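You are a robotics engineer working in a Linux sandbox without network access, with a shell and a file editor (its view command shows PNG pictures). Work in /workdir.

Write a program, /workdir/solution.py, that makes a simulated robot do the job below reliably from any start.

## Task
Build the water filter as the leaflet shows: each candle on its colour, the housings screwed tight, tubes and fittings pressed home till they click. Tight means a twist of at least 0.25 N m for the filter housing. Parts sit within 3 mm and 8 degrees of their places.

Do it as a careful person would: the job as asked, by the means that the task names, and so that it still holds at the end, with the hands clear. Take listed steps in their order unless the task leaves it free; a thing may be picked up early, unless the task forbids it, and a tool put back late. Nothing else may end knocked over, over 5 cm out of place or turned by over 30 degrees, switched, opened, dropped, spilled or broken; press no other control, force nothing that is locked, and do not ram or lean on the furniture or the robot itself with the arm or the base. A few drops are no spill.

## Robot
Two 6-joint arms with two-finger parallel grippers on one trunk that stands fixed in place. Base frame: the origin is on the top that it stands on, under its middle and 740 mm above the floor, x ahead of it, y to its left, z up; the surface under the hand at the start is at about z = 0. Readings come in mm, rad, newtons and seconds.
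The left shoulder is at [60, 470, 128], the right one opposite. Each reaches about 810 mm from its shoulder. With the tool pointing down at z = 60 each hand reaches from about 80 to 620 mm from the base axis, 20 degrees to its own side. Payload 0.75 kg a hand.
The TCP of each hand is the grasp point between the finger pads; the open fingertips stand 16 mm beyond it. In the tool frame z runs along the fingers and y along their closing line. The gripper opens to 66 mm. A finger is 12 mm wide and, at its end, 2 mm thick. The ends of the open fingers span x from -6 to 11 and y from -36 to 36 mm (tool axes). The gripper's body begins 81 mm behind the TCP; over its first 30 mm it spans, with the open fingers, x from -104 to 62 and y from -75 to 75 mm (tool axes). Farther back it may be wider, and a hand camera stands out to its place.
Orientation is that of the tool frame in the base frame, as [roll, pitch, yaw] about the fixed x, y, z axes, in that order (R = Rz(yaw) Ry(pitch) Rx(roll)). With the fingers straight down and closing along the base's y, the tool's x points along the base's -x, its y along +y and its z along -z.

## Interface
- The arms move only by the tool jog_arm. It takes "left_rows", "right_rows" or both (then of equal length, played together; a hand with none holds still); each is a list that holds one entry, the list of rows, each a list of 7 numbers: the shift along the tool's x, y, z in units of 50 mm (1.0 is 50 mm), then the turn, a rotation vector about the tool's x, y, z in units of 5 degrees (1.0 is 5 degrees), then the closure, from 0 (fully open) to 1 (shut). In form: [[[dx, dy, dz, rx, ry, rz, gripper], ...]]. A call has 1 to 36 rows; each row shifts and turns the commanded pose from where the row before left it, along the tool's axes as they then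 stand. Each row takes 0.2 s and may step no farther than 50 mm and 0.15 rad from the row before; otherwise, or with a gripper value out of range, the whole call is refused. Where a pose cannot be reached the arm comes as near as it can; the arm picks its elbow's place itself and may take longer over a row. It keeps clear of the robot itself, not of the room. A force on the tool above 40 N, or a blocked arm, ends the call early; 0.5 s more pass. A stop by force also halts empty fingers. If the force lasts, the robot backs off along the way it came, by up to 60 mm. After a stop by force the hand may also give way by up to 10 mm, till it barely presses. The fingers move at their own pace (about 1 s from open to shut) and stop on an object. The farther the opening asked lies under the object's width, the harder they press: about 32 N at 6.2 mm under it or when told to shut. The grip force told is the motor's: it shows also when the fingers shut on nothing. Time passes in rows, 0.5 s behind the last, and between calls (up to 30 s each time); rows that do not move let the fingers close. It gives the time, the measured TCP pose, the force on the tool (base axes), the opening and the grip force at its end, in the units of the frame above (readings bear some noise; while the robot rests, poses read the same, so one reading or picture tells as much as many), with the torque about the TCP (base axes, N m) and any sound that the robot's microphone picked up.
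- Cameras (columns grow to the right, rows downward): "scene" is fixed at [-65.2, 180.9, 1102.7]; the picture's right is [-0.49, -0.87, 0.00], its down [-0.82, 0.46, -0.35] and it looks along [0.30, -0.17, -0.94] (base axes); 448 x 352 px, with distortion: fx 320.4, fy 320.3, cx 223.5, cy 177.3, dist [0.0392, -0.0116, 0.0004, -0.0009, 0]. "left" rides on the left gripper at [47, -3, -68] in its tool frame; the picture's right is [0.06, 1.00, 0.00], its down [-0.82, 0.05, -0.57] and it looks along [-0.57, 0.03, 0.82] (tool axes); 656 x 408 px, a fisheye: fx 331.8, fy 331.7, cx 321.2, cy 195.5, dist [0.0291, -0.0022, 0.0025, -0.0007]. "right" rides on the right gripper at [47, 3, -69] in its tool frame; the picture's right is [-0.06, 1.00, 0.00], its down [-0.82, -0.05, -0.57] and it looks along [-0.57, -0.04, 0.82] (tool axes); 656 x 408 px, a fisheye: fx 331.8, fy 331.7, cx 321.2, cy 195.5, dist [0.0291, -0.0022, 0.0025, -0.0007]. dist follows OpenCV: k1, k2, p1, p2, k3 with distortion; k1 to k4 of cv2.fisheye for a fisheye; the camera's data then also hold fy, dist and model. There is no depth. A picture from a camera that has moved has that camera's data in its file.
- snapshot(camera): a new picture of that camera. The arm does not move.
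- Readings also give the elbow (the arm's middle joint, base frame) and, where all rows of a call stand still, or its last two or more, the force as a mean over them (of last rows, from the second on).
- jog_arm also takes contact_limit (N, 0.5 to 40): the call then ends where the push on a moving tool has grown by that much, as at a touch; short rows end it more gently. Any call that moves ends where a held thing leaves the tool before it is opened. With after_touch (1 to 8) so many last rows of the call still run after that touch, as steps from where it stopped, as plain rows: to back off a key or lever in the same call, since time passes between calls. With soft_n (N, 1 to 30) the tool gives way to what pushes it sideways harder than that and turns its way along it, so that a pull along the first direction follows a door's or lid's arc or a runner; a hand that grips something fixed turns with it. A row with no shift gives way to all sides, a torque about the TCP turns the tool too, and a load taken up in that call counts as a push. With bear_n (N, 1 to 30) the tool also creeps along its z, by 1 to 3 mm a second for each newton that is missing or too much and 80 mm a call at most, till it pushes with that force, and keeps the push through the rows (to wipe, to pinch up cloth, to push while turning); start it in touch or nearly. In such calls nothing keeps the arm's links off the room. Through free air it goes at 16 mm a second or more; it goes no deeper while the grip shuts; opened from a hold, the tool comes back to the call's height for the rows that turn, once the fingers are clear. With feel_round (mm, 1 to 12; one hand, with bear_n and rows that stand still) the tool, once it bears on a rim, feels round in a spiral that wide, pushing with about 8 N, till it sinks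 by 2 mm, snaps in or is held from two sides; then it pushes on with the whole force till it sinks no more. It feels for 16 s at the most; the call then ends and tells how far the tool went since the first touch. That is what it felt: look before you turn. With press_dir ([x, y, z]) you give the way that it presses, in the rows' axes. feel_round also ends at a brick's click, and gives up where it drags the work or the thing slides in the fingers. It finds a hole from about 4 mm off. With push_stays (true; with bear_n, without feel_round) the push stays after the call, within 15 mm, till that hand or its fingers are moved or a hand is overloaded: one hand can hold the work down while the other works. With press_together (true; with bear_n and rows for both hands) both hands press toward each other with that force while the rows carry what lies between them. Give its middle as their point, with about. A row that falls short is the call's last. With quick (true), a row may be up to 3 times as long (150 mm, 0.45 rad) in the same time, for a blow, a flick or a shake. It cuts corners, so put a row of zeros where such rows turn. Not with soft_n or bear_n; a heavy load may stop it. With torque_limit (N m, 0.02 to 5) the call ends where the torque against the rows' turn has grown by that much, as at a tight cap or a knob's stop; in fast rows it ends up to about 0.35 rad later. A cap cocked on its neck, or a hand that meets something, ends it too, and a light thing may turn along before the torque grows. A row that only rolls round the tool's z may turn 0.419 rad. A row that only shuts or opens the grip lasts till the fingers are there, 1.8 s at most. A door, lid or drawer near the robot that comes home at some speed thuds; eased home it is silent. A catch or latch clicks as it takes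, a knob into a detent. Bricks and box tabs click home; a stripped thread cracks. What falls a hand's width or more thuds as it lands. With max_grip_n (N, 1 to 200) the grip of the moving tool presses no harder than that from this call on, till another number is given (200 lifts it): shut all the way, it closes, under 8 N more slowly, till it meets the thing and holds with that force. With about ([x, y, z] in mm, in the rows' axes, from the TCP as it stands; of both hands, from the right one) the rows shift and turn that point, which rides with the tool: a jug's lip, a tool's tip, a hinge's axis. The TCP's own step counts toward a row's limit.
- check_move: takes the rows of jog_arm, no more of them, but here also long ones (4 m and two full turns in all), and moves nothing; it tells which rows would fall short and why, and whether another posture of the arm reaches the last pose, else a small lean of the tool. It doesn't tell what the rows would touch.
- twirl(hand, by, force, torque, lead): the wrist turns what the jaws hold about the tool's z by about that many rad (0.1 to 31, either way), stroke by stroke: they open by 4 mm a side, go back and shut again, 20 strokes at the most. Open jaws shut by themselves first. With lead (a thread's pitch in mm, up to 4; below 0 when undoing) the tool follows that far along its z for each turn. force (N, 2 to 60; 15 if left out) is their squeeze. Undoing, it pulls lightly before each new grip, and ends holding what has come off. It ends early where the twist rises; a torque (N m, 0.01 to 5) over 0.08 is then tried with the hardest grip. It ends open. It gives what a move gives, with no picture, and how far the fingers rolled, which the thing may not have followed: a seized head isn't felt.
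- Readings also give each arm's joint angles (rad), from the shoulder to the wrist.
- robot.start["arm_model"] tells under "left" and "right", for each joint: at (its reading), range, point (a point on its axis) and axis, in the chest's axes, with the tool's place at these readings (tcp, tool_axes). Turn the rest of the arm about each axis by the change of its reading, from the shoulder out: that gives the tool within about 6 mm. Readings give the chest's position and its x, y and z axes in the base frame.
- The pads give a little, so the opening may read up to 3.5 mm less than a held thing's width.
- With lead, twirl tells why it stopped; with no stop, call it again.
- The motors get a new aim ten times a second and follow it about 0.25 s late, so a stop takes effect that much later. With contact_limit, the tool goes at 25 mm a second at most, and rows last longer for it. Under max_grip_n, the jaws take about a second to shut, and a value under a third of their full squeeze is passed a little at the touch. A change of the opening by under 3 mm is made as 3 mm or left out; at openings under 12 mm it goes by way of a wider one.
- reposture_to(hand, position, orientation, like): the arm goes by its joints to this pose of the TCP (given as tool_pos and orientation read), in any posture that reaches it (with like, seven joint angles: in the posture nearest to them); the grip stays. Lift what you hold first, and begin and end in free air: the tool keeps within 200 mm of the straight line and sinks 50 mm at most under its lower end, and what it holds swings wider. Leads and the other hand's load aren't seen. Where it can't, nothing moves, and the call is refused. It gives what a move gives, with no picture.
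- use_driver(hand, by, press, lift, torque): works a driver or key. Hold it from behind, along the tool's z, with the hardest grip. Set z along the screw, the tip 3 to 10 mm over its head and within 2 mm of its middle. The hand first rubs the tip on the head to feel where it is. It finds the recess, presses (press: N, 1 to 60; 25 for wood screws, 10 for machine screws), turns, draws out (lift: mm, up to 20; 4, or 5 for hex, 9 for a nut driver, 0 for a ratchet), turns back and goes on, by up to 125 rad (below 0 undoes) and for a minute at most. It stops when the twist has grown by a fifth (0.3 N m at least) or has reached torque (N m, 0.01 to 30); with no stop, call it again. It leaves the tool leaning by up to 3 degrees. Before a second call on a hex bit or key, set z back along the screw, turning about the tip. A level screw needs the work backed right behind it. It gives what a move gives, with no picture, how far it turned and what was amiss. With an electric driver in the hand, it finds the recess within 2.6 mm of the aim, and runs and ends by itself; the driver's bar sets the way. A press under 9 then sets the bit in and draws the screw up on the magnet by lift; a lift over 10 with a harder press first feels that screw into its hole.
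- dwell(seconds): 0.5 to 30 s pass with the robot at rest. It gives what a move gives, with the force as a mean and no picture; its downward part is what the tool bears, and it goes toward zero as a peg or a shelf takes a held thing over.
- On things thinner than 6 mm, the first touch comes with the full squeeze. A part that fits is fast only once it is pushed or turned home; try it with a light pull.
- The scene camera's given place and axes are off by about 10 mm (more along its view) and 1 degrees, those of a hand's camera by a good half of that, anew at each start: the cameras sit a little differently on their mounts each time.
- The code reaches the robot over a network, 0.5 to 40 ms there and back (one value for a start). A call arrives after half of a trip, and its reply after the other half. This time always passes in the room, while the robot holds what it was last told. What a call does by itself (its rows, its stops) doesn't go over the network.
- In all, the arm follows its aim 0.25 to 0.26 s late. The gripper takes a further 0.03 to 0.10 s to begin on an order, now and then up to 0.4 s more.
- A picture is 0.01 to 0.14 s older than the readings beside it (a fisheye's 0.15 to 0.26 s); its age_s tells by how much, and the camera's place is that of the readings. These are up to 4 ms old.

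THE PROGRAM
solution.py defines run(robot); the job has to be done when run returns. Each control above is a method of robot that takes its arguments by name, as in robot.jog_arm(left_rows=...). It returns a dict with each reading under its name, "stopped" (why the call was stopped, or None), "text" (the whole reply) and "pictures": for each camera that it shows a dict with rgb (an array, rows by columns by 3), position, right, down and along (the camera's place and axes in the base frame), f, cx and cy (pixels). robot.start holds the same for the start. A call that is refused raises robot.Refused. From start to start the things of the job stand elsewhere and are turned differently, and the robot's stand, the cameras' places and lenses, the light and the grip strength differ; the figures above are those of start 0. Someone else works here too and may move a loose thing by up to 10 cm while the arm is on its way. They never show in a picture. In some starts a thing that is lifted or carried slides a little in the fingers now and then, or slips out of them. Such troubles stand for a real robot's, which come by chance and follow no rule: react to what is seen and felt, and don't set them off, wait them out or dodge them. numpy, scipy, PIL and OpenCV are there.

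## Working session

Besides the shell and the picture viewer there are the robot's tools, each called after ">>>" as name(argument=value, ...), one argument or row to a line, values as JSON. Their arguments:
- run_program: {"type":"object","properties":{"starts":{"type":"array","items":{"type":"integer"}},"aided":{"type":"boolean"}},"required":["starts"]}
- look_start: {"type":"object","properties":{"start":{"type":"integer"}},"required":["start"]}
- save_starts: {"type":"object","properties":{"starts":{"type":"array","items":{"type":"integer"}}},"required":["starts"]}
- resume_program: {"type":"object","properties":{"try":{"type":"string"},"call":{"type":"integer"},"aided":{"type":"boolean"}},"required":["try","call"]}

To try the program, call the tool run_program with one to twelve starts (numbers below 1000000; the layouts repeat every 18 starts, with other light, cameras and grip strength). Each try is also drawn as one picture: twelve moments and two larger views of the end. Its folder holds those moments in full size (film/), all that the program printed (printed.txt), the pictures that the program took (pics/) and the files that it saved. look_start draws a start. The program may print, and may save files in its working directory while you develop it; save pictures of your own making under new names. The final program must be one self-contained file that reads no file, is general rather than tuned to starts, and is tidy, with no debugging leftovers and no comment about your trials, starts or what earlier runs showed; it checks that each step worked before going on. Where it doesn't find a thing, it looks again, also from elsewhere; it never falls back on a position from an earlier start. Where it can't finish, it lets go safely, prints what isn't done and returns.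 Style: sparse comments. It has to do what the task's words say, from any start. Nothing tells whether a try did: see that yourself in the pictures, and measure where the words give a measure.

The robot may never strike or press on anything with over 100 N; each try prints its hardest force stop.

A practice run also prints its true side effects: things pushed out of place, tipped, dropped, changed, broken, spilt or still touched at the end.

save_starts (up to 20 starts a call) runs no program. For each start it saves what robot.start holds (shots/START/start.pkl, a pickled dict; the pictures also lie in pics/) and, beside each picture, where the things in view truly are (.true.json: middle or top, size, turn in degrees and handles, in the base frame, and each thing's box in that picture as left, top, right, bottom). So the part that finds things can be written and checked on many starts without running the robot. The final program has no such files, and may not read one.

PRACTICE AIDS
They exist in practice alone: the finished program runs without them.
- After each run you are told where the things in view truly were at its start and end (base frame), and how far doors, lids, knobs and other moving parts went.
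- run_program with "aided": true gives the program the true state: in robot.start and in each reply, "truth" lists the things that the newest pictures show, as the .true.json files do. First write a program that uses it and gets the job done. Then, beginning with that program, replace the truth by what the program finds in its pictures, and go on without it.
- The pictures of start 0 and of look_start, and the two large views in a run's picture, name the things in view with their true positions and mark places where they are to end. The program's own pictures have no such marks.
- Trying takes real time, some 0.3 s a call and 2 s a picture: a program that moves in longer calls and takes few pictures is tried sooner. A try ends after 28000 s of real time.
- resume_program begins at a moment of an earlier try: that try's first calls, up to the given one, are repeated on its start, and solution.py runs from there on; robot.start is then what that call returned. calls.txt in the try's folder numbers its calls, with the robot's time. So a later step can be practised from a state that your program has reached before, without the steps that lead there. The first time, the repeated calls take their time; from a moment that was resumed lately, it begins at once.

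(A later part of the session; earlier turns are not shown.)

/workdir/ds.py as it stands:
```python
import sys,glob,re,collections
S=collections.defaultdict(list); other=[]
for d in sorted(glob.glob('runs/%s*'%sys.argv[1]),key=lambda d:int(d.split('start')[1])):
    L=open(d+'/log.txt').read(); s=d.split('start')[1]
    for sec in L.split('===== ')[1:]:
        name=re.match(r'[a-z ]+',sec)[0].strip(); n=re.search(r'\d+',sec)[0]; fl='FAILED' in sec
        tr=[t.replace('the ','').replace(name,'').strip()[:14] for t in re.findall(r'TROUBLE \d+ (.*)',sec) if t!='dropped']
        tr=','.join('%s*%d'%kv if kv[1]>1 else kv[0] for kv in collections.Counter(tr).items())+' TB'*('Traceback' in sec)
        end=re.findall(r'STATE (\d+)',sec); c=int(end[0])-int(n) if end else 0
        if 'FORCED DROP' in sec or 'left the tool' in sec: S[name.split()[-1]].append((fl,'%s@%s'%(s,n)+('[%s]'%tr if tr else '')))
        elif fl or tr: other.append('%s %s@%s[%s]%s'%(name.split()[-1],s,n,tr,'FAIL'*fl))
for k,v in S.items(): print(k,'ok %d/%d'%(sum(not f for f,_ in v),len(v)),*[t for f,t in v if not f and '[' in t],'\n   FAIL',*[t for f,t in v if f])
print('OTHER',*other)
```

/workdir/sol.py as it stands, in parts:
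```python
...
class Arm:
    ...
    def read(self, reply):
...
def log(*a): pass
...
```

>>> run_program(
  starts=[128,129,130,131,132,133,134,135,136,137,138,139],
  aided=true,
)

```text
start 128: the program ran to its end; ended at 2725 s after 1584 calls; force stops 0; side effects: none; picture: runs/038_start128/film.png
truly, at the start (base frame, mm): sealing ring middle [286.0, -446.0, 18.0], turned -87.0 degrees; sediment candle middle [396.0, -102.0, 38.0], turned -88.0 degrees; candle bung middle [189.0, -528.0, 14.0], turned -90.0 degrees; sealing ring middle [374.0, -441.0, 18.0], turned -87.0 degrees; carbon candle middle [379.0, 38.0, 38.0], turned -84.0 degrees; candle bung middle [247.0, -528.0, 14.0], turned -90.0 degrees; sealing ring middle [462.0, -437.0, 18.0], turned -87.0 degrees; mineral candle middle [372.0, -43.0, 38.0], turned -68.0 degrees; candle bung middle [305.0, -528.0, 14.0], turned -90.0 degrees; filter housing middle [396.0, -170.0, 50.0], turned -101.0 degrees; filter housing middle [400.0, -270.0, 50.0], turned -81.0 degrees; filter housing middle [397.0, -358.0, 50.0], turned -88.0 degrees; link tube middle [117.0, 96.0, 32.0], turned -97.0 degrees; link tube middle [166.0, 90.0, 32.0], turned -97.0 degrees; inlet elbow middle [257.0, 63.0, 25.0], turned -97.0 degrees; pressure gauge middle [226.0, 109.0, 26.0], turned -97.0 degrees
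truly, at the end (base frame, mm): sealing ring middle [284.0, -76.0, 32.0], turned -48.0 degrees; sediment candle middle [284.0, -76.0, 82.0], turned -105.0 degrees; candle bung middle [285.0, -76.0, 120.0], turned -126.0 degrees; sealing ring middle [287.0, -166.0, 32.0], turned -77.0 degrees; carbon candle middle [287.0, -166.0, 82.0], turned -114.0 degrees; candle bung middle [288.0, -165.0, 120.0], turned -107.0 degrees; sealing ring middle [290.0, -256.0, 32.0], turned -58.0 degrees; mineral candle middle [290.0, -256.0, 82.0], turned -79.0 degrees; candle bung middle [290.0, -255.0, 120.0], turned -110.0 degrees; filter housing middle [290.0, -256.0, 84.0], turned -104.0 degrees; filter housing middle [287.0, -166.0, 84.0], turned -92.0 degrees; filter housing middle [284.0, -76.0, 84.0], turned -75.0 degrees; link tube middle [222.0, -214.0, 57.0], turned -88.0 degrees; link tube middle [219.0, -124.0, 57.0], turned -89.0 degrees; inlet elbow middle [282.0, -11.0, 51.0], turned -88.0 degrees; pressure gauge middle [56.0, -237.0, 14.0], turned -74.0 degrees

start 129: the program ran to its end; ended at 3172 s after 1793 calls; force stops 0; side effects: none; picture: runs/038_start129/film.png
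truly, at the start (base frame, mm): sealing ring middle [233.0, -511.0, 18.0], turned -89.0 degrees; sediment candle middle [367.0, -129.0, 38.0], turned -78.0 degrees; candle bung middle [110.0, -595.0, 14.0], turned -88.0 degrees; sealing ring middle [321.0, -510.0, 18.0], turned -89.0 degrees; carbon candle middle [378.0, 0.0, 38.0], turned -85.0 degrees; candle bung middle [168.0, -592.0, 14.0], turned -88.0 degrees; sealing ring middle [409.0, -509.0, 18.0], turned -89.0 degrees; mineral candle middle [440.0, -130.0, 38.0], turned -69.0 degrees; candle bung middle [226.0, -590.0, 14.0], turned -88.0 degrees; filter housing middle [419.0, -222.0, 50.0], turned -108.0 degrees; filter housing middle [411.0, -320.0, 50.0], turned -66.0 degrees; filter housing middle [406.0, -429.0, 50.0], turned -89.0 degrees; link tube middle [161.0, 108.0, 32.0], turned -88.0 degrees; link tube middle [211.0, 110.0, 32.0], turned -88.0 degrees; inlet elbow middle [304.0, 97.0, 25.0], turned -88.0 degrees; pressure gauge middle [267.0, 137.0, 26.0], turned -88.0 degrees
truly, at the end (base frame, mm): sediment candle middle [274.0, -115.0, 82.0], turned -65.0 degrees; candle bung middle [274.0, -115.0, 120.0], turned 1.0 degrees; sealing ring middle [272.0, -205.0, 32.0], turned -29.0 degrees; carbon candle middle [272.0, -205.0, 82.0], turned -86.0 degrees; candle bung middle [272.0, -205.0, 120.0], turned -90.0 degrees; sealing ring middle [271.0, -295.0, 32.0], turned -21.0 degrees; mineral candle middle [270.0, -294.0, 82.0], turned -75.0 degrees; candle bung middle [270.0, -294.0, 120.0], turned -104.0 degrees; filter housing middle [270.0, -294.0, 84.0], turned -98.0 degrees; filter housing middle [272.0, -204.0, 84.0], turned -41.0 degrees; filter housing middle [274.0, -114.0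, 84.0], turned -36.0 degrees; link tube middle [206.0, -159.0, 57.0], turned -91.0 degrees; link tube middle [204.0, -249.0, 57.0], turned -92.0 degrees; inlet elbow middle [276.0, -49.0, 51.0], turned -90.0 degrees; pressure gauge middle [208.0, -83.0, 51.0], turned -91.0 degrees; filter spout middle [282.0, -324.0, 74.0], turned -177.0 degrees

start 130: the program ran to its end; ended at 3219 s after 1936 calls; force stops 0; side effects: none; picture: runs/038_start130/film.png
truly, at the start (base frame, mm): sealing ring middle [240.0, -451.0, 18.0], turned -97.0 degrees; sediment candle middle [389.0, -117.0, 38.0], turned -97.0 degrees; candle bung middle [164.0, -557.0, 14.0], turned -94.0 degrees; sealing ring middle [328.0, -461.0, 18.0], turned -97.0 degrees; carbon candle middle [378.0, 23.0, 38.0], turned -95.0 degrees; candle bung middle [222.0, -561.0, 14.0], turned -94.0 degrees; sealing ring middle [415.0, -472.0, 18.0], turned -97.0 degrees; mineral candle middle [423.0, -36.0, 38.0], turned -102.0 degrees; candle bung middle [280.0, -566.0, 14.0], turned -94.0 degrees; filter housing middle [408.0, -197.0, 50.0], turned -85.0 degrees; filter housing middle [405.0, -275.0, 50.0], turned -98.0 degrees; filter housing middle [451.0, -357.0, 50.0], turned -88.0 degrees; link tube middle [231.0, 116.0, 32.0], turned -87.0 degrees; link tube middle [281.0, 119.0, 32.0], turned -87.0 degrees; inlet elbow middle [374.0, 108.0, 25.0], turned -87.0 degrees; pressure gauge middle [336.0, 148.0, 26.0], turned -87.0 degrees
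truly, at the end (base frame, mm): sealing ring middle [302.0, -87.0, 32.0], turned -46.0 degrees; sediment candle middle [302.0, -87.0, 82.0], turned -109.0 degrees; candle bung middle [303.0, -87.0, 120.0], turned 179.0 degrees; sealing ring middle [301.0, -177.0, 32.0], turned -47.0 degrees; carbon candle middle [301.0, -176.0, 82.0], turned -92.0 degrees; candle bung middle [302.0, -176.0, 120.0], turned -112.0 degrees; sealing ring middle [301.0, -266.0, 32.0], turned -55.0 degrees; mineral candle middle [300.0, -267.0, 82.0], turned -104.0 degrees; candle bung middle [301.0, -266.0, 120.0], turned -127.0 degrees; filter housing middle [301.0, -267.0, 84.0], turned -78.0 degrees; filter housing middle [303.0, -87.0, 84.0], turned -105.0 degrees; filter housing middle [302.0, -177.0, 84.0], turned -34.0 degrees; link tube middle [234.0, -222.0, 57.0], turned -91.0 degrees; link tube middle [235.0, -132.0, 57.0], turned -91.0 degrees; inlet elbow middle [303.0, -22.0, 51.0], turned -90.0 degrees; pressure gauge middle [236.0, -56.0, 51.0], turned -88.0 degrees

start 131: the program ran to its end; ended at 1929 s after 1264 calls; force stops 0; side effects: none; picture: runs/038_start131/film.png
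truly, at the start (base frame, mm): sealing ring middle [293.0, -440.0, 18.0], turned -84.0 degrees; sediment candle middle [453.0, -64.0, 38.0], turned -83.0 degrees; candle bung middle [252.0, -543.0, 14.0], turned -72.0 degrees; sealing ring middle [381.0, -430.0, 18.0], turned -84.0 degrees; carbon candle middle [429.0, 81.0, 38.0], turned -58.0 degrees; candle bung middle [307.0, -525.0, 14.0], turned -72.0 degrees; sealing ring middle [468.0, -420.0, 18.0], turned -84.0 degrees; mineral candle middle [437.0, -1.0, 38.0], turned -68.0 degrees; candle bung middle [362.0, -508.0, 14.0], turned -72.0 degrees; filter housing middle [424.0, -158.0, 50.0], turned -69.0 degrees; filter housing middle [467.0, -248.0, 50.0], turned -95.0 degrees; filter housing middle [458.0, -341.0, 50.0], turned -94.0 degrees; link tube middle [285.0, 169.0, 32.0], turned -87.0 degrees; link tube middle [335.0, 171.0, 32.0], turned -87.0 degrees; inlet elbow middle [429.0, 159.0, 25.0], turned -87.0 degrees; pressure gauge middle [391.0, 199.0, 26.0], turned -87.0 degrees
truly, at the end (base frame, mm): sealing ring middle [324.0, -70.0, 32.0], turned -54.0 degrees; sediment candle middle [324.0, -69.0, 82.0], turned -82.0 degrees; candle bung middle [324.0, -70.0, 120.0], turned 169.0 degrees; sealing ring middle [331.0, -159.0, 32.0], turned -41.0 degrees; carbon candle middle [331.0, -159.0, 82.0], turned -85.0 degrees; candle bung middle [331.0, -159.0, 120.0], turned -114.0 degrees; sealing ring middle [338.0, -249.0, 32.0], turned -26.0 degrees; mineral candle middle [337.0, -248.0, 82.0], turned -82.0 degrees; candle bung middle [338.0, -249.0, 120.0], turned -100.0 degrees; filter housing middle [338.0, -249.0, 84.0], turned -59.0 degrees; filter housing middle [331.0, -159.0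, 84.0], turned -103.0 degrees; filter housing middle [324.0, -70.0, 84.0], turned -71.0 degrees; link tube middle [268.0, -210.0, 57.0], turned -86.0 degrees; link tube middle [261.0, -120.0, 57.0], turned -86.0 degrees; inlet elbow middle [319.0, -5.0, 51.0], turned -84.0 degrees; pressure gauge middle [255.0, -45.0, 51.0], turned -86.0 degrees

start 132: the program ran to its end; ended at 3906 s after 2063 calls; force stops 0; side effects: none; picture: runs/038_start132/film.png
truly, at the start (base frame, mm): sealing ring middle [277.0, -460.0, 18.0], turned -84.0 degrees; sediment candle middle [381.0, -113.0, 38.0], turned -82.0 degrees; candle bung middle [191.0, -537.0, 14.0], turned -84.0 degrees; sealing ring middle [365.0, -451.0, 18.0], turned -84.0 degrees; carbon candle middle [374.0, 44.0, 38.0], turned -123.0 degrees; candle bung middle [249.0, -531.0, 14.0], turned -84.0 degrees; sealing ring middle [453.0, -443.0, 18.0], turned -84.0 degrees; mineral candle middle [390.0, -42.0, 38.0], turned -73.0 degrees; candle bung middle [306.0, -525.0, 14.0], turned -84.0 degrees; filter housing middle [410.0, -183.0, 50.0], turned -83.0 degrees; filter housing middle [412.0, -263.0, 50.0], turned -90.0 degrees; filter housing middle [417.0, -367.0, 50.0], turned -79.0 degrees; link tube middle [84.0, 80.0, 32.0], turned -90.0 degrees; link tube middle [134.0, 79.0, 32.0], turned -90.0 degrees; inlet elbow middle [227.0, 62.0, 25.0], turned -90.0 degrees; pressure gauge middle [191.0, 104.0, 26.0], turned -90.0 degrees
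truly, at the end (base frame, mm): sealing ring middle [290.0, -92.0, 32.0], turned -27.0 degrees; sediment candle middle [291.0, -91.0, 82.0], turned -90.0 degrees; candle bung middle [291.0, -91.0, 120.0], turned 47.0 degrees; sealing ring middle [294.0, -181.0, 32.0], turned -60.0 degrees; carbon candle middle [294.0, -181.0, 82.0], turned -151.0 degrees; candle bung middle [294.0, -180.0, 120.0], turned -69.0 degrees; sealing ring middle [297.0, -272.0, 32.0], turned -28.0 degrees; mineral candle middle [297.0, -271.0, 82.0], turned -87.0 degrees; candle bung middle [298.0, -271.0, 120.0], turned -108.0 degrees; filter housing middle [297.0, -272.0, 84.0], turned -78.0 degrees; filter housing middle [294.0, -182.0, 84.0], turned -124.0 degrees; filter housing middle [291.0, -92.0, 84.0], turned -38.0 degrees; link tube middle [228.0, -228.0, 57.0], turned 92.0 degrees; link tube middle [225.0, -140.0, 57.0], turned -87.0 degrees; inlet elbow middle [288.0, -27.0, 51.0], turned -88.0 degrees; pressure gauge middle [223.0, -64.0, 51.0], turned -87.0 degrees

start 133: the program ran to its end; ended at 2590 s after 1545 calls; force stops 25, the hardest at 66 N; side effects: wf base tipped; picture: runs/038_start133/film.png
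truly, at the start (base frame, mm): sealing ring middle [255.0, -472.0, 18.0], turned -94.0 degrees; sediment candle middle [434.0, -120.0, 38.0], turned -97.0 degrees; candle bung middle [235.0, -553.0, 14.0], turned -91.0 degrees; sealing ring middle [343.0, -479.0, 18.0], turned -94.0 degrees; carbon candle middle [416.0, 15.0, 38.0], turned -101.0 degrees; candle bung middle [293.0, -554.0, 14.0], turned -91.0 degrees; sealing ring middle [430.0, -485.0, 18.0], turned -94.0 degrees; mineral candle middle [420.0, -56.0, 38.0], turned -114.0 degrees; candle bung middle [351.0, -555.0, 14.0], turned -91.0 degrees; filter housing middle [431.0, -192.0, 50.0], turned -86.0 degrees; filter housing middle [428.0, -268.0, 50.0], turned -92.0 degrees; filter housing middle [404.0, -389.0, 50.0], turned -119.0 degrees; link tube middle [272.0, 102.0, 32.0], turned -88.0 degrees; link tube middle [322.0, 104.0, 32.0], turned -88.0 degrees; inlet elbow middle [416.0, 91.0, 25.0], turned -88.0 degrees; pressure gauge middle [378.0, 132.0, 26.0], turned -88.0 degrees
truly, at the end (base frame, mm): sediment candle middle [189.0, -269.0, 31.0], turned -29.0 degrees; candle bung middle [209.0, -237.0, 24.0], turned -108.0 degrees; carbon candle middle [265.0, -317.0, 31.0], turned -31.0 degrees; candle bung middle [286.0, -286.0, 23.0], turned -36.0 degrees; mineral candle middle [341.0, -365.0, 31.0], turned -29.0 degrees; candle bung middle [361.0, -333.0, 24.0], turned -34.0 degrees; filter housing middle [342.0, -364.0, 33.0], turned -34.0 degrees; filter housing middle [266.0, -315.0, 33.0], turned -26.0 degrees; filter housing middle [190.0, -267.0, 33.0], turned -34.0 degrees; link tube middle [295.0, -355.0, 103.0], turned -32.0 degrees; link tube middle [219.0, -307.0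, 103.0], turned -32.0 degrees; inlet elbow middle [118.0, -260.0, 37.0], turned -32.0 degrees; pressure gauge middle [152.0, -272.0, 104.0], turned -32.0 degrees; filter spout middle [381.0, -355.0, 22.0], turned 149.0 degrees; flow knob middle [302.0, -461.0, 10.0], turned 67.0 degrees; filter base middle [238.0, -360.0, 65.0], turned -32.0 degrees

start 134: the program ran to its end; ended at 3326 s after 1883 calls; force stops 4, the hardest at 52 N; side effects: none; picture: runs/038_start134/film.png
truly, at the start (base frame, mm): sealing ring middle [220.0, -461.0, 18.0], turned -91.0 degrees; sediment candle middle [408.0, -128.0, 38.0], turned -97.0 degrees; candle bung middle [168.0, -583.0, 14.0], turned -73.0 degrees; sealing ring middle [308.0, -462.0, 18.0], turned -91.0 degrees; carbon candle middle [391.0, 46.0, 38.0], turned -103.0 degrees; candle bung middle [224.0, -566.0, 14.0], turned -73.0 degrees; sealing ring middle [396.0, -464.0, 18.0], turned -91.0 degrees; mineral candle middle [415.0, -71.0, 38.0], turned -92.0 degrees; candle bung middle [279.0, -549.0, 14.0], turned -73.0 degrees; filter housing middle [401.0, -204.0, 50.0], turned -98.0 degrees; filter housing middle [404.0, -311.0, 50.0], turned -83.0 degrees; filter housing middle [404.0, -392.0, 50.0], turned -91.0 degrees; link tube middle [121.0, 56.0, 32.0], turned -71.0 degrees; link tube middle [168.0, 72.0, 32.0], turned -71.0 degrees; inlet elbow middle [261.0, 87.0, 25.0], turned -71.0 degrees; pressure gauge middle [214.0, 115.0, 26.0], turned -71.0 degrees
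truly, at the end (base frame, mm): sealing ring middle [291.0, -59.0, 32.0], turned -19.0 degrees; sediment candle middle [292.0, -60.0, 82.0], turned -94.0 degrees; candle bung middle [292.0, -59.0, 120.0], turned -129.0 degrees; sealing ring middle [312.0, -148.0, 32.0], turned -40.0 degrees; carbon candle middle [312.0, -147.0, 82.0], turned -122.0 degrees; candle bung middle [312.0, -147.0, 120.0], turned -77.0 degrees; sealing ring middle [333.0, -235.0, 32.0], turned -76.0 degrees; mineral candle middle [333.0, -235.0, 82.0], turned -93.0 degrees; candle bung middle [333.0, -234.0, 120.0], turned -83.0 degrees; filter housing middle [333.0, -235.0, 84.0], turned 160.0 degrees; filter housing middle [312.0, -147.0, 84.0], turned -46.0 degrees; filter housing middle [292.0, -60.0, 84.0], turned -69.0 degrees; link tube middle [258.0, -207.0, 57.0], turned -77.0 degrees; link tube middle [237.0, -119.0, 57.0], turned -77.0 degrees; inlet elbow middle [277.0, 4.0, 51.0], turned -77.0 degrees; pressure gauge middle [219.0, -46.0, 51.0], turned -76.0 degrees

start 135: the program ran to its end; ended at 1701 s after 1170 calls; force stops 0; side effects: none; picture: runs/038_start135/film.png
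truly, at the start (base frame, mm): sealing ring middle [198.0, -441.0, 18.0], turned -88.0 degrees; sediment candle middle [456.0, -116.0, 38.0], turned -92.0 degrees; candle bung middle [269.0, -547.0, 14.0], turned -81.0 degrees; sealing ring middle [286.0, -439.0, 18.0], turned -88.0 degrees; carbon candle middle [423.0, 31.0, 38.0], turned -100.0 degrees; candle bung middle [326.0, -538.0, 14.0], turned -81.0 degrees; sealing ring middle [374.0, -436.0, 18.0], turned -88.0 degrees; mineral candle middle [391.0, -33.0, 38.0], turned -78.0 degrees; candle bung middle [384.0, -528.0, 14.0], turned -81.0 degrees; filter housing middle [470.0, -181.0, 50.0], turned -85.0 degrees; filter housing middle [423.0, -264.0, 50.0], turned -84.0 degrees; filter housing middle [454.0, -375.0, 50.0], turned -86.0 degrees; link tube middle [214.0, 156.0, 32.0], turned -97.0 degrees; link tube middle [263.0, 149.0, 32.0], turned -97.0 degrees; inlet elbow middle [353.0, 121.0, 25.0], turned -97.0 degrees; pressure gauge middle [323.0, 168.0, 26.0], turned -97.0 degrees
truly, at the end (base frame, mm): sealing ring middle [314.0, -71.0, 32.0], turned -54.0 degrees; sediment candle middle [314.0, -71.0, 82.0], turned -119.0 degrees; candle bung middle [314.0, -72.0, 120.0], turned 15.0 degrees; sealing ring middle [320.0, -161.0, 32.0], turned -39.0 degrees; carbon candle middle [319.0, -160.0, 82.0], turned -99.0 degrees; candle bung middle [319.0, -161.0, 120.0], turned -82.0 degrees; sealing ring middle [325.0, -251.0, 32.0], turned -60.0 degrees; mineral candle middle [325.0, -250.0, 82.0], turned -104.0 degrees; candle bung middle [326.0, -250.0, 120.0], turned -114.0 degrees; filter housing middle [325.0, -250.0, 84.0], turned -86.0 degrees; filter housing middle [320.0, -161.0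, 84.0], turned -71.0 degrees; filter housing middle [314.0, -71.0, 84.0], turned -39.0 degrees; link tube middle [255.0, -210.0, 57.0], turned -87.0 degrees; link tube middle [250.0, -120.0, 57.0], turned -86.0 degrees; inlet elbow middle [311.0, -6.0, 51.0], turned -87.0 degrees; pressure gauge middle [246.0, -45.0, 51.0], turned -87.0 degrees

start 136: the program ran to its end; ended at 3227 s after 2136 calls; force stops 4, the hardest at 52 N; side effects: none; picture: runs/038_start136/film.png
truly, at the start (base frame, mm): sealing ring middle [273.0, -441.0, 18.0], turned -93.0 degrees; sediment candle middle [376.0, -103.0, 38.0], turned -91.0 degrees; candle bung middle [176.0, -562.0, 14.0], turned -88.0 degrees; sealing ring middle [361.0, -446.0, 18.0], turned -93.0 degrees; carbon candle middle [384.0, -26.0, 38.0], turned -68.0 degrees; candle bung middle [234.0, -560.0, 14.0], turned -88.0 degrees; sealing ring middle [449.0, -451.0, 18.0], turned -93.0 degrees; mineral candle middle [449.0, -76.0, 38.0], turned -82.0 degrees; candle bung middle [292.0, -558.0, 14.0], turned -88.0 degrees; filter housing middle [403.0, -174.0, 50.0], turned -74.0 degrees; filter housing middle [415.0, -267.0, 50.0], turned -91.0 degrees; filter housing middle [424.0, -349.0, 50.0], turned -82.0 degrees; link tube middle [294.0, 125.0, 32.0], turned -75.0 degrees; link tube middle [342.0, 138.0, 32.0], turned -75.0 degrees; inlet elbow middle [437.0, 146.0, 25.0], turned -75.0 degrees; pressure gauge middle [391.0, 177.0, 26.0], turned -75.0 degrees
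truly, at the end (base frame, mm): sealing ring middle [293.0, -68.0, 32.0], turned 65.0 degrees; sediment candle middle [293.0, -68.0, 82.0], turned -120.0 degrees; candle bung middle [292.0, -68.0, 120.0], turned -55.0 degrees; sealing ring middle [300.0, -158.0, 32.0], turned -43.0 degrees; carbon candle middle [300.0, -157.0, 82.0], turned -67.0 degrees; candle bung middle [301.0, -156.0, 120.0], turned -126.0 degrees; sealing ring middle [308.0, -248.0, 32.0], turned -56.0 degrees; mineral candle middle [308.0, -247.0, 82.0], turned -79.0 degrees; candle bung middle [307.0, -247.0, 120.0], turned -124.0 degrees; filter housing middle [308.0, -247.0, 84.0], turned -57.0 degrees; filter housing middle [301.0, -158.0, 84.0], turned 133.0 degrees; filter housing middle [293.0, -68.0, 84.0], turned 115.0 degrees; link tube middle [238.0, -209.0, 57.0], turned -85.0 degrees; link tube middle [230.0, -119.0, 57.0], turned -85.0 degrees; inlet elbow middle [288.0, -3.0, 51.0], turned -85.0 degrees; pressure gauge middle [224.0, -44.0, 51.0], turned -84.0 degrees

start 137: the program ran to its end; ended at 1896 s after 1227 calls; force stops 0; side effects: none; picture: runs/038_start137/film.png
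truly, at the start (base frame, mm): sealing ring middle [240.0, -486.0, 18.0], turned -89.0 degrees; sediment candle middle [408.0, -134.0, 38.0], turned -90.0 degrees; candle bung middle [245.0, -592.0, 14.0], turned -73.0 degrees; sealing ring middle [328.0, -484.0, 18.0], turned -89.0 degrees; carbon candle middle [451.0, 17.0, 38.0], turned -80.0 degrees; candle bung middle [301.0, -575.0, 14.0], turned -73.0 degrees; sealing ring middle [416.0, -481.0, 18.0], turned -89.0 degrees; mineral candle middle [418.0, -57.0, 38.0], turned -98.0 degrees; candle bung middle [356.0, -559.0, 14.0], turned -73.0 degrees; filter housing middle [418.0, -217.0, 50.0], turned -81.0 degrees; filter housing middle [419.0, -302.0, 50.0], turned -75.0 degrees; filter housing middle [395.0, -400.0, 50.0], turned -87.0 degrees; link tube middle [230.0, 118.0, 32.0], turned -87.0 degrees; link tube middle [279.0, 120.0, 32.0], turned -87.0 degrees; inlet elbow middle [373.0, 109.0, 25.0], turned -87.0 degrees; pressure gauge middle [335.0, 149.0, 26.0], turned -87.0 degrees
truly, at the end (base frame, mm): sealing ring middle [296.0, -108.0, 32.0], turned 124.0 degrees; sediment candle middle [296.0, -108.0, 82.0], turned -89.0 degrees; candle bung middle [296.0, -108.0, 120.0], turned -150.0 degrees; sealing ring middle [298.0, -198.0, 32.0], turned -25.0 degrees; carbon candle middle [297.0, -198.0, 82.0], turned -93.0 degrees; candle bung middle [298.0, -198.0, 120.0], turned -87.0 degrees; sealing ring middle [300.0, -288.0, 32.0], turned -28.0 degrees; mineral candle middle [300.0, -288.0, 82.0], turned -113.0 degrees; candle bung middle [300.0, -288.0, 120.0], turned -104.0 degrees; filter housing middle [300.0, -288.0, 84.0], turned -110.0 degrees; filter housing middle [298.0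, -198.0, 84.0], turned -124.0 degrees; filter housing middle [296.0, -108.0, 84.0], turned -179.0 degrees; link tube middle [230.0, -155.0, 57.0], turned -89.0 degrees; link tube middle [232.0, -245.0, 57.0], turned -89.0 degrees; inlet elbow middle [295.0, -43.0, 51.0], turned -88.0 degrees; pressure gauge middle [228.0, -79.0, 51.0], turned -89.0 degrees

start 138: the program ran to its end; ended at 1389 s after 993 calls; force stops 0; side effects: none; picture: runs/038_start138/film.png
truly, at the start (base frame, mm): sealing ring middle [236.0, -454.0, 18.0], turned -87.0 degrees; sediment candle middle [405.0, -103.0, 38.0], turned -87.0 degrees; candle bung middle [260.0, -570.0, 14.0], turned -89.0 degrees; sealing ring middle [324.0, -450.0, 18.0], turned -87.0 degrees; carbon candle middle [404.0, 56.0, 38.0], turned -97.0 degrees; candle bung middle [318.0, -569.0, 14.0], turned -89.0 degrees; sealing ring middle [412.0, -446.0, 18.0], turned -87.0 degrees; mineral candle middle [408.0, -22.0, 38.0], turned -83.0 degrees; candle bung middle [376.0, -568.0, 14.0], turned -89.0 degrees; filter housing middle [413.0, -180.0, 50.0], turned -92.0 degrees; filter housing middle [398.0, -275.0, 50.0], turned -87.0 degrees; filter housing middle [407.0, -361.0, 50.0], turned -87.0 degrees; link tube middle [124.0, 68.0, 32.0], turned -80.0 degrees; link tube middle [173.0, 77.0, 32.0], turned -80.0 degrees; inlet elbow middle [268.0, 77.0, 25.0], turned -80.0 degrees; pressure gauge middle [225.0, 112.0, 26.0], turned -80.0 degrees
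truly, at the end (base frame, mm): sealing ring middle [302.0, -79.0, 32.0], turned -42.0 degrees; sediment candle middle [301.0, -80.0, 82.0], turned -91.0 degrees; candle bung middle [301.0, -80.0, 120.0], turned 167.0 degrees; sealing ring middle [306.0, -169.0, 32.0], turned -35.0 degrees; carbon candle middle [306.0, -170.0, 82.0], turned -144.0 degrees; candle bung middle [307.0, -170.0, 121.0], turned -145.0 degrees; sealing ring middle [310.0, -259.0, 32.0], turned -29.0 degrees; mineral candle middle [310.0, -259.0, 82.0], turned -98.0 degrees; candle bung middle [310.0, -259.0, 120.0], turned -115.0 degrees; filter housing middle [306.0, -169.0, 84.0], turned -95.0 degrees; filter housing middle [310.0, -259.0, 84.0], turned -61.0 degrees; filter housing middle [302.0, -79.0, 84.0], turned -42.0 degrees; link tube middle [241.0, -218.0, 57.0], turned -88.0 degrees; link tube middle [237.0, -128.0, 57.0], turned -88.0 degrees; inlet elbow middle [299.0, -15.0, 51.0], turned -86.0 degrees; pressure gauge middle [233.0, -53.0, 51.0], turned -86.0 degrees

start 139: the program ran to its end; ended at 2316 s after 1504 calls; force stops 12, the hardest at 48 N; side effects: none; picture: runs/038_start139/film.png
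truly, at the start (base frame, mm): sealing ring middle [207.0, -471.0, 18.0], turned -91.0 degrees; sediment candle middle [385.0, -99.0, 38.0], turned -98.0 degrees; candle bung middle [195.0, -581.0, 14.0], turned -87.0 degrees; sealing ring middle [295.0, -472.0, 18.0], turned -91.0 degrees; carbon candle middle [456.0, -93.0, 38.0], turned -85.0 degrees; candle bung middle [253.0, -577.0, 14.0], turned -87.0 degrees; sealing ring middle [383.0, -473.0, 18.0], turned -91.0 degrees; mineral candle middle [391.0, -39.0, 38.0], turned -90.0 degrees; candle bung middle [311.0, -574.0, 14.0], turned -87.0 degrees; filter housing middle [419.0, -181.0, 50.0], turned -84.0 degrees; filter housing middle [397.0, -263.0, 50.0], turned -87.0 degrees; filter housing middle [444.0, -358.0, 50.0], turned -117.0 degrees; link tube middle [244.0, 128.0, 32.0], turned -95.0 degrees; link tube middle [294.0, 124.0, 32.0], turned -95.0 degrees; inlet elbow middle [385.0, 100.0, 25.0], turned -95.0 degrees; pressure gauge middle [353.0, 145.0, 26.0], turned -95.0 degrees
truly, at the end (base frame, mm): sealing ring middle [286.0, -88.0, 32.0], turned -56.0 degrees; sediment candle middle [286.0, -89.0, 82.0], turned -96.0 degrees; candle bung middle [285.0, -89.0, 120.0], turned -177.0 degrees; sealing ring middle [289.0, -179.0, 32.0], turned -43.0 degrees; carbon candle middle [289.0, -178.0, 82.0], turned -83.0 degrees; candle bung middle [290.0, -179.0, 120.0], turned -62.0 degrees; sealing ring middle [294.0, -268.0, 32.0], turned -43.0 degrees; mineral candle middle [293.0, -268.0, 82.0], turned -104.0 degrees; candle bung middle [293.0, -268.0, 120.0], turned -99.0 degrees; filter housing middle [290.0, -178.0, 84.0], turned -108.0 degrees; filter housing middle [293.0, -268.0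, 84.0], turned -89.0 degrees; filter housing middle [286.0, -88.0, 84.0], turned -77.0 degrees; link tube middle [225.0, -227.0, 57.0], turned -88.0 degrees; link tube middle [221.0, -137.0, 57.0], turned -88.0 degrees; inlet elbow middle [284.0, -23.0, 51.0], turned -88.0 degrees; pressure gauge middle [218.0, -61.0, 51.0], turned -87.0 degrees
```

```bash
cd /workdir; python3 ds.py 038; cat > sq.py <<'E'
import sys,re,glob
for d in sorted(glob.glob('runs/%s*'%sys.argv[1])):
    L=open(d+'/log.txt').read(); i=L.index('===== fetch spout'); out=[]
    for l in L[i:].split('\n'):
        w=l.split()
        if not w: continue
        if w[0]=='=====':
            if w[1]!='fetch': out.append('\n   =%s@%s'%(w[1],w[2]))
        elif w[0]=='FORCED': out.append('DROP')
        elif w[0]=='lies':
            m=re.match(r' lies (\d+) \[(.*?)\] (\S+) (\S+) (\d+) (\d+)',l); out.append('lies%s(%s t%.0f z%.0f %.2f)'%(m[1],','.join('%.0f'%float(x) for x in m[2].split()),float(m[3]),float(m[4]),int(m[5])/max(int(m[6]),1)))
        elif w[0]=='plan': out.append(w[1][0].upper()+w[2])
        elif w[0]=='lay': out.append('lay')
        elif w[0]=='TROUBLE' and w[2]!='dropped': out.append('!%s:%s'%(w[1],' '.join(w[-3:])))
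        elif w[0]=='AFTER': out.append('AFTER '+w[1])
        elif w[0]=='FAILED': out.append('FAILED')
        elif w[0].startswith('#') and ('force' in l or 'block' in l or 'contact' in l): out.append('STOP')
    o=[]
    for x in out:
        if not(o and x==o[-1]=='STOP'): o.append(x)
    print(d[-3:],*o[:int(sys.argv[2])])
E
python3 sq.py 038 26
```

```text
gauge ok 3/4 131@776[is not in fing] 134@785[no  is found,is not where i] 
   FAIL 128@734[is not where i*7]
spout ok 12/12 
   FAIL
ring ok 1/2 133@100[right arm was ] 
   FAIL 136@64[right arm was ,hand does not *4,is not in fing*2]
OTHER spout 128@1134[no  is found*3]FAIL spout 129@881[no spout is fo] spout 129@995[no spout is fo] spout 129@1109[no spout is fo]FAIL spout 129@1267[no  is found*4]FAIL spout 130@973[no spout is fo] spout 130@1057[no spout is fo] spout 130@1141[no spout is fo] spout 130@1225[no spout is fo] spout 130@1309[no spout is fo]FAIL spout 130@1440[no  is found*5]FAIL housing 131@427[does not get d] spout 131@1119[a pose is out ] spout 132@759[no spout is fo] spout 132@902[no spout is fo] spout 132@1026[no spout is fo]FAIL spout 132@1182[no  is found*4]FAIL knob 132@1640[does not go in*6]FAIL spout 133@870[spout is not i] spout 133@961[no  is found*4,right arm was ]FAIL knob 133@1372[right arm was *17,head is not wh TB]FAIL spout 134@1229[hand does not ] spout 134@1257[hand does not ] spout 134@1282[hand does not ] spout 134@1309[hand does not ] spout 134@1380[right arm was ,no  is found*5]FAIL knob 134@1840[head is not wh] spout 135@823[there is no cl] spout 135@839[there is no cl] spout 135@864[there is no cl] spout 135@880[there is no cl] spout 135@959[sits badly in ,a pose is out *2] knob 135@1077[no  stands rea] bung 136@705[does not go in*2,is not in fing] spout 136@1425[spout cannot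 b] spout 136@1498[hand does not ] spout 136@1531[hand does not ] spout 136@1564[hand does not ] spout 136@1597[hand does not ] spout 136@1630[hand does not ] spout 136@1701[spout cannot b] spout 136@1730[spout cannot b] spout 136@1759[spout cannot b]FAIL spout 136@1807[cannot be reac*10]FAIL housing 137@448[does not come *2] spout 137@1002[hand does not ] spout 137@1035[hand does not ] housing 138@556[is not where i] spout 139@827[hand does not ] spout 139@897[hand does not ] spout 139@927[hand does not ] spout 139@955[hand does not ] spout 139@985[hand does not ] spout 139@1015[hand does not ] spout 139@1045[hand does not ] spout 139@1075[hand does not ] spout 139@1090[]FAIL spout 139@1144[hand does not *8,is not in fing,sits badly in ]FAIL
128 L9 R8 DROP lies1052(424,-202,8 t90 z-1 0.60) R64 lay lies1089(350,-441,24 t97 z-1 0.53) R77 
   =elbow@1103 L3 AFTER snap 
   =spout@1134 lies1197(246,-399,8 t90 z-0 0.53) R104 lay lies1237(-13,-228,8 t90 z-0 0.44) lies1250(-11,-229,8 t90 z-1 0.43) lies1262(216,-151,10 t92 z-0 0.58) lies1328(499,-445,9 t90 z0 0.22) !1331:spout is found lies1346(-11,-230,8 t90 z-0 0.43) lies1359(-12,-229,8 t90 z-1 0.41) lies1371(-9,-233,8 t90 z-0 0.42) lies1437(448,-428,10 t90 z1 0.16) !1440:spout is found lies1455(-11,-230,8 t90 z-0 0.42)
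129 L6 R9 DROP lies902(317,-367,18 t88 z9 0.11) lies914(304,-377,9 t90 z0 0.08) lies935(382,-204,39 t90 z30 0.09) lies962(372,-213,15 t81 z6 0.43) !995:spout is found lies1016(321,-360,9 t87 z1 0.09) lies1028(311,-371,9 t90 z0 0.08) lies1049(404,-192,8 t90 z-0 0.08) lies1076(368,-214,37 t95 z-0 0.51) !1109:spout is found lies1130(401,-216,9 t90 z0 0.14) lies1142(358,-206,6 t79 z-2 0.12) lies1163(364,-210,38 t90 z30 0.12) lies1181(326,-366,39 t90 z30 0.13) lies1199(374,-191,38 t90 z30 0.47) !1232:spout is found FAILED 
   =elbow@1232 L5 AFTER snap 
   =spout@1267 lies1289(319,-361,59 t104 z-2 0.18) lies1301(355,-198,38 t90 z30 0.15)
130 L11 R9 DROP lies1048(247,-440,10 t90 z1 0.20) !1057:spout is found lies1132(397,-478,17 t91 z8 0.19) !1141:spout is found lies1216(415,-459,10 t90 z1 0.21) !1225:spout is found lies1300(250,-459,19 t93 z7 0.21) !1309:spout is found lies1384(251,-460,17 t91 z8 0.19) lies1399(411,-476,9 t90 z0 0.13) !1402:spout is found FAILED 
   =elbow@1402 L4 AFTER snap 
   =spout@1440 lies1516(250,-459,19 t93 z6 0.20) lies1531(430,-476,9 t90 z0 0.15) !1534:spout is found lies1609(274,-463,15 t89 z7 0.21) !1618:spout is found lies1693(411,-458,10 t90 z1 0.17) !1702:spout is found
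131 L14 R16 DROP lies1104(514,27,18 t90 z10 0.54) L71 lay !1122:out of reach lay lies1147(207,-85,7 t90 z-1 0.47) R7 
   =elbow@1165 L3 AFTER snap 
   =spout@1203 AFTER snap 
   =knob@1223 R5 AFTER snap
132 L6 R7 DROP lies780(307,-417,3 t70 z-5 0.41) lies792(304,-420,6 t80 z-2 0.33) lies807(314,-438,-5 t68 z-13 0.36) lies819(296,-421,28 t97 z6 0.33) lies834(298,-423,25 t94 z10 0.29) lies856(310,-419,-0 t66 z-8 0.37) lies871(317,-460,10 t90 z1 0.15) !902:spout is found lies923(308,-419,2 t68 z-6 0.38) lies935(286,-467,15 t90 z6 0.28) lies950(311,-421,9 t76 z-9 0.33) lies962(301,-410,15 t98 z-10 0.30) lies995(381,-457,10 t90 z1 0.22) !1026:spout is found lies1048(309,-418,1 t67 z-7 0.43) lies1061(309,-417,1 t67 z-7 0.42) lies1082(308,-418,4 t69 z-4 0.39) lies1113(265,-283,9 t90 z0 0.20) !1144:spout is found FAILED 
   =elbow@1144 L3 AFTER snap
133 L17 R9 DROP lies835(506,-70,4 t80 z-4 0.61) R103 lay lies870(-35,-280,8 t90 z-1 0.49) R68 !888:in the fingers lies908(-37,-281,8 t90 z-1 0.49) R69 
   =elbow@929 L5 AFTER snap 
   =spout@961 lies1032(449,-509,10 t90 z1 0.17) !1066:spout is found lies1084(483,-249,8 t90 z-0 0.10) lies1102(428,-317,-9 t61 z-16 0.15) lies1135(449,-509,9 t90 z1 0.17) !1169:spout is found !1245:spout is found !1321:spout is found STOP !1370:on its way FAILED
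134 L7 R7 DROP lies1190(402,-264,8 t90 z-0 0.53) R100 lay lies1229(8,-164,7 t90 z-1 0.50) R70 STOP !1238:to the spout lies1257(8,-165,7 t90 z-1 0.51) R70 STOP !1264:to the spout lies1282(8,-164,7 t90 z-1 0.49) R80 STOP !1290:to the spout lies1309(8,-164,7 t90 z-1 0.50) R80 STOP !1316:to the spout lies1335(9,-164,7 t90 z-1 0.52) R85 STOP 
   =elbow@1350
135 L11 R9 DROP lies785(455,-195,7 t90 z-1 0.55) R61 lay lies823(441,-224,7 t90 z-2 0.51) R59 !837:the right arm !839:the right arm lay lies864(439,-196,6 t90 z-2 0.54) R59 !878:the right arm !880:the right arm lay lies906(463,-540,6 t90 z-3 0.57) R59 
   =elbow@924 L4 AFTER snap 
   =spout@959 !966:in the fingers lay lies991(523,-243,10 t92 z-2 0.61) R10
136 L10 !1446:cannot be reached L10 R16 DROP lies1498(428,-264,8 t90 z-1 0.53) R76 STOP !1510:to the spout lies1531(428,-264,8 t90 z-0 0.52) R90 !1543:to the spout lies1564(428,-264,8 t90 z-1 0.52) R86 !1576:to the spout lies1597(428,-264,8 t90 z-0 0.52) R101 !1609:to the spout lies1630(428,-264,8 t90 z-1 0.55) R101 !1642:to the spout lies1663(428,-264,8 t90 z-1 0.53) R107 lay lies1701(202,-406,8 t90 z-1 0.48) !1711:cannot be reached
137 L11 R9 DROP lies1002(401,-212,10 t92 z-1 0.56) R107 !1014:to the spout lies1035(401,-210,10 t92 z-2 0.57) R68 !1047:to the spout lies1068(401,-210,9 t92 z-2 0.57) R68 lay lies1106(510,-442,8 t90 z-1 0.50) R11 
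   =elbow@1123 L5 AFTER snap 
   =spout@1156 AFTER snap 
   =knob@1191 R5 AFTER snap
138 L7 R7 DROP lies817(304,116,41 t103 z-1 0.58) L64 lay lies851(194,-32,8 t90 z-1 0.47) R8 
   =elbow@866 L3 AFTER snap 
   =spout@897 AFTER spout R12 AFTER snap 
   =knob@957 R4 AFTER snap
139 L18 R9 DROP lies827(393,-258,9 t92 z-2 0.54) R65 STOP !839:to the spout lies860(393,-259,10 t92 z-1 0.58) R65 lay lies897(519,-520,6 t90 z-3 0.56) R10 !909:to the spout lies927(519,-519,6 t90 z-3 0.54) R13 STOP !937:to the spout lies955(518,-519,6 t90 z-3 0.51) R25 !967:to the spout lies985(518,-519,6 t90 z-3 0.53) R28 STOP !997:to the spout lies1015(518,-519,6 t90 z-3 0.53) R40
```

```bash
cd /workdir && python3 - <<'E'
import re
L=open('runs/038_start136/log.txt').read()
s=L.split('===== ')[1]
print('\n'.join(l[:170] for l in s.split('\n') if not l.startswith((' sought',' head',' spare')))[:7500])
E
```

```text
ring 64 78.8
   #68 t=81 check_move  ['every row is in reach']
   #69 t=81 check_move  ['every row is in reach']
 plan right 1 lean 0 from [ 0.  0. -1.] to [ 0.  0. -1.] 3.6
 track 72 [-0.04 -0.39  0.43  0.04 -0.04  0.  ] 85 89
 track 75 [-0.02 -0.14  0.23  0.01  0.01  0.  ] 80 80
 at [-0.21 -0.21  0.67 -0.14 -0.06 -0.14] [0.5 0.1 3.2]
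 width 3.4 13.7
   #79 t=96 jog_arm stopped in row 10 (right hand): the held thing left the tool []
 TROUBLE 79 the right arm was stopped on its way
 lies 93 [ 358.38 -331.33   22.45] 50.387729910714825 0.8761710031674887 337 428 TRUE [349.0, -319.0] z[-9.0, 55.0] tilt 51 yaw -91.0
 relay? 237.4515254561157 163.7471080571212
 plan right 164 lean 37 from [-0.04  0.63 -0.78] to [-0.33  0.5  -0.8 ] 3.6
 track 96 [ 0.38 -0.3   0.02  0.17  0.23 -0.29] 74 85
 track 99 [-0.35 -0.38  0.09  0.15  0.13 -0.3 ] 61 86
   #100 t=137 jog_arm stopped in row 5 (right hand): the force on the tool passed its limit at 48 N (the readings are from after the stop) []
 at [ 1.92 -2.79 13.94  0.93 -0.35  0.39] [-1.2 -0.4  0. ]
 TROUBLE 100 the hand does not get to the ring
 lies 115 [ 358.04 -331.29   22.2 ] 50.75073608369003 0.5173057454236059 356 427 TRUE [349.0, -319.0] z[-9.0, 56.0] tilt 52 yaw -93.0
 relay? 234.88089449217279 161.39823107541173
 plan right 161 lean 37 from [-0.08  0.36 -0.93] to [-0.22  0.55 -0.8 ] 3.6
 track 118 [ 0.07  0.18 -0.03  0.19  0.25 -0.73] 83 89
 track 121 [-0.5  -0.73  0.15  0.2   0.18 -0.31] 75 85
   #122 t=184 jog_arm stopped in row 5 (right hand): the force on the tool changed by as much as was asked []
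 at [ 2.08 -4.42 11.05  1.14  0.17 -0.1 ] [-1.4  0.5  0.3]
 TROUBLE 122 the hand does not get to the ring
 lies 137 [ 357.36 -332.33   22.19] 50.21414179585582 0.6716722128829034 349 424 TRUE [348.0, -320.0] z[-9.0, 55.0] tilt 51 yaw -95.0
 relay? 190.20835594533742 116.97857681999847
 plan right 117 lean 37 from [-0.    0.63 -0.78] to [-0.02 -0.6  -0.8 ] 3.6
 track 140 [ 0.4  -0.32 -0.    0.14  0.16 -0.91] 79 90
 track 143 [ 0.14 -5.78  0.12  0.01 -0.29 -1.16] 41 77
   #144 t=227 jog_arm stopped in row 3 (right hand): the force on the tool passed its limit at 52 N (the readings are from after the stop) []
 at [ 3.24  1.07 11.75  0.51  0.74  0.7 ] [-1.1  0.5  0.3]
 TROUBLE 144 the hand does not get to the ring
 lies 159 [ 356.9  -336.17   21.47] 47.39506832445401 0.859309291112897 362 429 TRUE [347.0, -324.0] z[-9.0, 53.0] tilt 48 yaw -99.0
 relay? 90.9673064943234 52.500796422153414
 plan right 53 lean 35 from [ 0.06  0.64 -0.77] to [-0.31 -0.48 -0.82] 3.6
 track 162 [ 0.28 -0.39 -0.03  0.24  0.24 -0.05] 83 86
 track 165 [-0.07 -0.75  0.    0.08  0.11  0.14] 62 76
   #166 t=276 jog_arm stopped in row 4 (right hand): the force on the tool passed its limit at 50 N (the readings are from after the stop) []
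 at [ 0.26 -0.34 15.42  0.3  -0.34  0.06] [-0.3  0.2  0.4]
 TROUBLE 166 the hand does not get to the ring
 lies 181 [ 356.01 -339.35   20.91] 45.44212454758927 0.9585079401571122 367 429 TRUE [347.0, -327.0] z[-8.0, 52.0] tilt 46 yaw -104.0
 relay? 68.6498506336052 43.666533521382085
 plan right 44 lean 37 from [ 0.16  0.69 -0.71] to [-0.31  0.51 -0.8 ] 3.6
 track 184 [ 0.51 -0.45  0.04  0.21  0.18  0.4 ] 81 85
 track 187 [-0.45 -0.58  0.03  0.12  0.13  0.08] 59 83
 at [-0.71  0.06 -0.77  0.1  -0.24  0.22] [-1.4 -7.4  3.5]
 width 4.4 13.1
 lay 194 [ 116. -224.    0.] 0.0
 hand 198 [  1.61  -2.37   0.54 -11.91   4.63  -0.69] 54 66
   #199 t=346 jog_arm stopped in row 9 (right hand): the force on the tool changed by as much as was asked []
 lies 216 [ 112.7  -228.9     0.06] 0.0025495342252410728 0.06261783377614229 437 480 TRUE [98.0, -223.0] z[0.0, 4.0] tilt 0 yaw 128.0
 plan right 4 lean 0 from [-0. -0. -1.] to [ 0.  0. -1.] 3.6
 track 219 [-0.15 -0.5   0.35  0.07  0.06 -1.83] 80 86
 track 222 [0.14 0.24 0.56 0.04 0.03 0.01] 79 80
 at [-0.26 -0.73  0.47  0.16 -0.18 -0.56] [-0.8  1.2  3. ]
 width 3.4 14.0
 hand 229 [ 0.06 -0.33 -0.79 -0.43  1.15 -0.28] 57 58
 hook 231 [-1.6  -2.07 18.88  7.17 -3.78 -0.31] [0.51 0.86 0.  ] [-4.7 -8.8  0.7]
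 hook 234 [-1.77 -2.64 10.89  6.99 -4.33  0.06] [0.51 0.86 0.  ] [4.  4.5 0.2]
 hook 239 [ 1.12 -0.44 11.34  7.16 -4.01  0.16] [0.51 0.86 0.  ] [-6.  -1.8 -2.2]
 AFTER ring 245 [ -0.42  -0.56   9.94   2.07 -18.43  -0.07] 90 97 TRUE [294.0, -65.0] z[29.0, 54.0] tilt 19 yaw 97.0 
 nudge [ 0.55 -2.31  8.61  0.16 -0.2  -0.28] [1.3 1.3 2.9] TRUE [293.0, -71.0] z[29.0, 56.0] tilt 21 yaw 97.0
 nudge [ 2.45 -1.76 10.72 -0.13  0.07  0.11] [4.2 5.2 0.2] TRUE [293.0, -71.0] z[29.0, 56.0] tilt 21 yaw 97.0
 nudge [ 2.69 -2.59 11.71  0.2   0.04  0.2 ] [4.2 5.8 0.2] TRUE [293.0, -71.0] z[29.0, 56.0] tilt 21 yaw 97.0
 nudge [ 2.16  0.32 10.29 -0.15 -0.35 -0.51] [ 2.1  2.3 12.6] TRUE [293.0, -71.0] z[29.0, 56.0] tilt 21 yaw 97.0
 AFTER ring 264 [ 3.66 -0.05 11.3  -1.22 18.27  0.56] 113 120 TRUE [293.0, -71.0] z[29.0, 56.0] tilt 21 yaw 97.0 
 nudge [-1.97  0.36  6.37 -0.14 -0.46 -0.14] [-1.1 -2.9  6.8] TRUE [290.0, -66.0] z[43.0, 71.0] tilt 25 yaw 86.0
 nudge [-5.05  2.89  9.32 -0.12 -0.15 -0.1 ] [-4.5 -8.5  0.6] TRUE [290.0, -56.0] z[42.0, 92.0] tilt 57 yaw 86.0
 nudge [-2.07  1.83 14.46  0.16  0.33  0.08] [ 4.7 10.8  0. ] TRUE [280.0, -67.0] z[27.0, 58.0] tilt 21 yaw 65.0
 nudge [-3.87 -0.94 13.74  0.01 -0.38  0.13] [-1.   1.   2.5] TRUE [280.0, -67.0] z[27.0, 58.0] tilt 21 yaw 65.0
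 AFTER ring 281 [  2.44 -11.07   7.87   3.92   6.27  -0.2 ] 52 87 TRUE [279.0, -68.0] z[26.0, 58.0] tilt 21 yaw 65.0 
 lies 293 [299.89 -79.13  39.42] 21.251907692925762 29.27080228883676 452 480 TRUE [279.0, -68.0] z[26.0, 58.0] tilt 21 yaw 65.0
 plan right 7 lean 15 from [ 0.14  0.14 -0.98] to [-0.18  0.18 -0.97] 3.6
 track 296 [-0.49 -0.11  0.4   0.1   0.02 -2.02] 70 89
 track 299 [-0.22 -0.25  0.69  0.05  0.07  0.11] 72 77
 at [ 0.16 -0.57  0.02 -0.31  0.24  0.2 ] [ 0.8 -0.1  3.2]
 width 0.0 15.8
 TROUBLE 304 the ring is not in the fingers
 lies 320 [299.91 -79.02  39.41] 21.350834506118854 29.22063631377777 463 480 TRUE [279.0, -68.0] z[26.0, 58.0] tilt 21 yaw 65.0
 plan right 7 lean 15 from [ 0.17  0.19 -0.97] to [-0.18  0.18 -0.97] 3.6
 track 323 [-0.57 -0.37  0.37  0.09  0.03 -1.31] 65 86
 track 326 [ 0.07 -0.08  0.6   0.02  0.04  0.04] 68 75
 at [ 1.09  0.42  0.11 -0.07  0.41  0.11] [ 0.  -0.2  3.1]
 width 0.0 26.1
 TROUBLE 329 the ring is not in the fingers
 lies 345 [299.95 -78.94  39.09] 21.349423014994485 28.893221928545618 456 480 TRUE [279.0, -68.0] z[26.0, 58.0] tilt 21 yaw 65.0
FAILED install ('ring',) the ring could not be fitted
STATE 349
```

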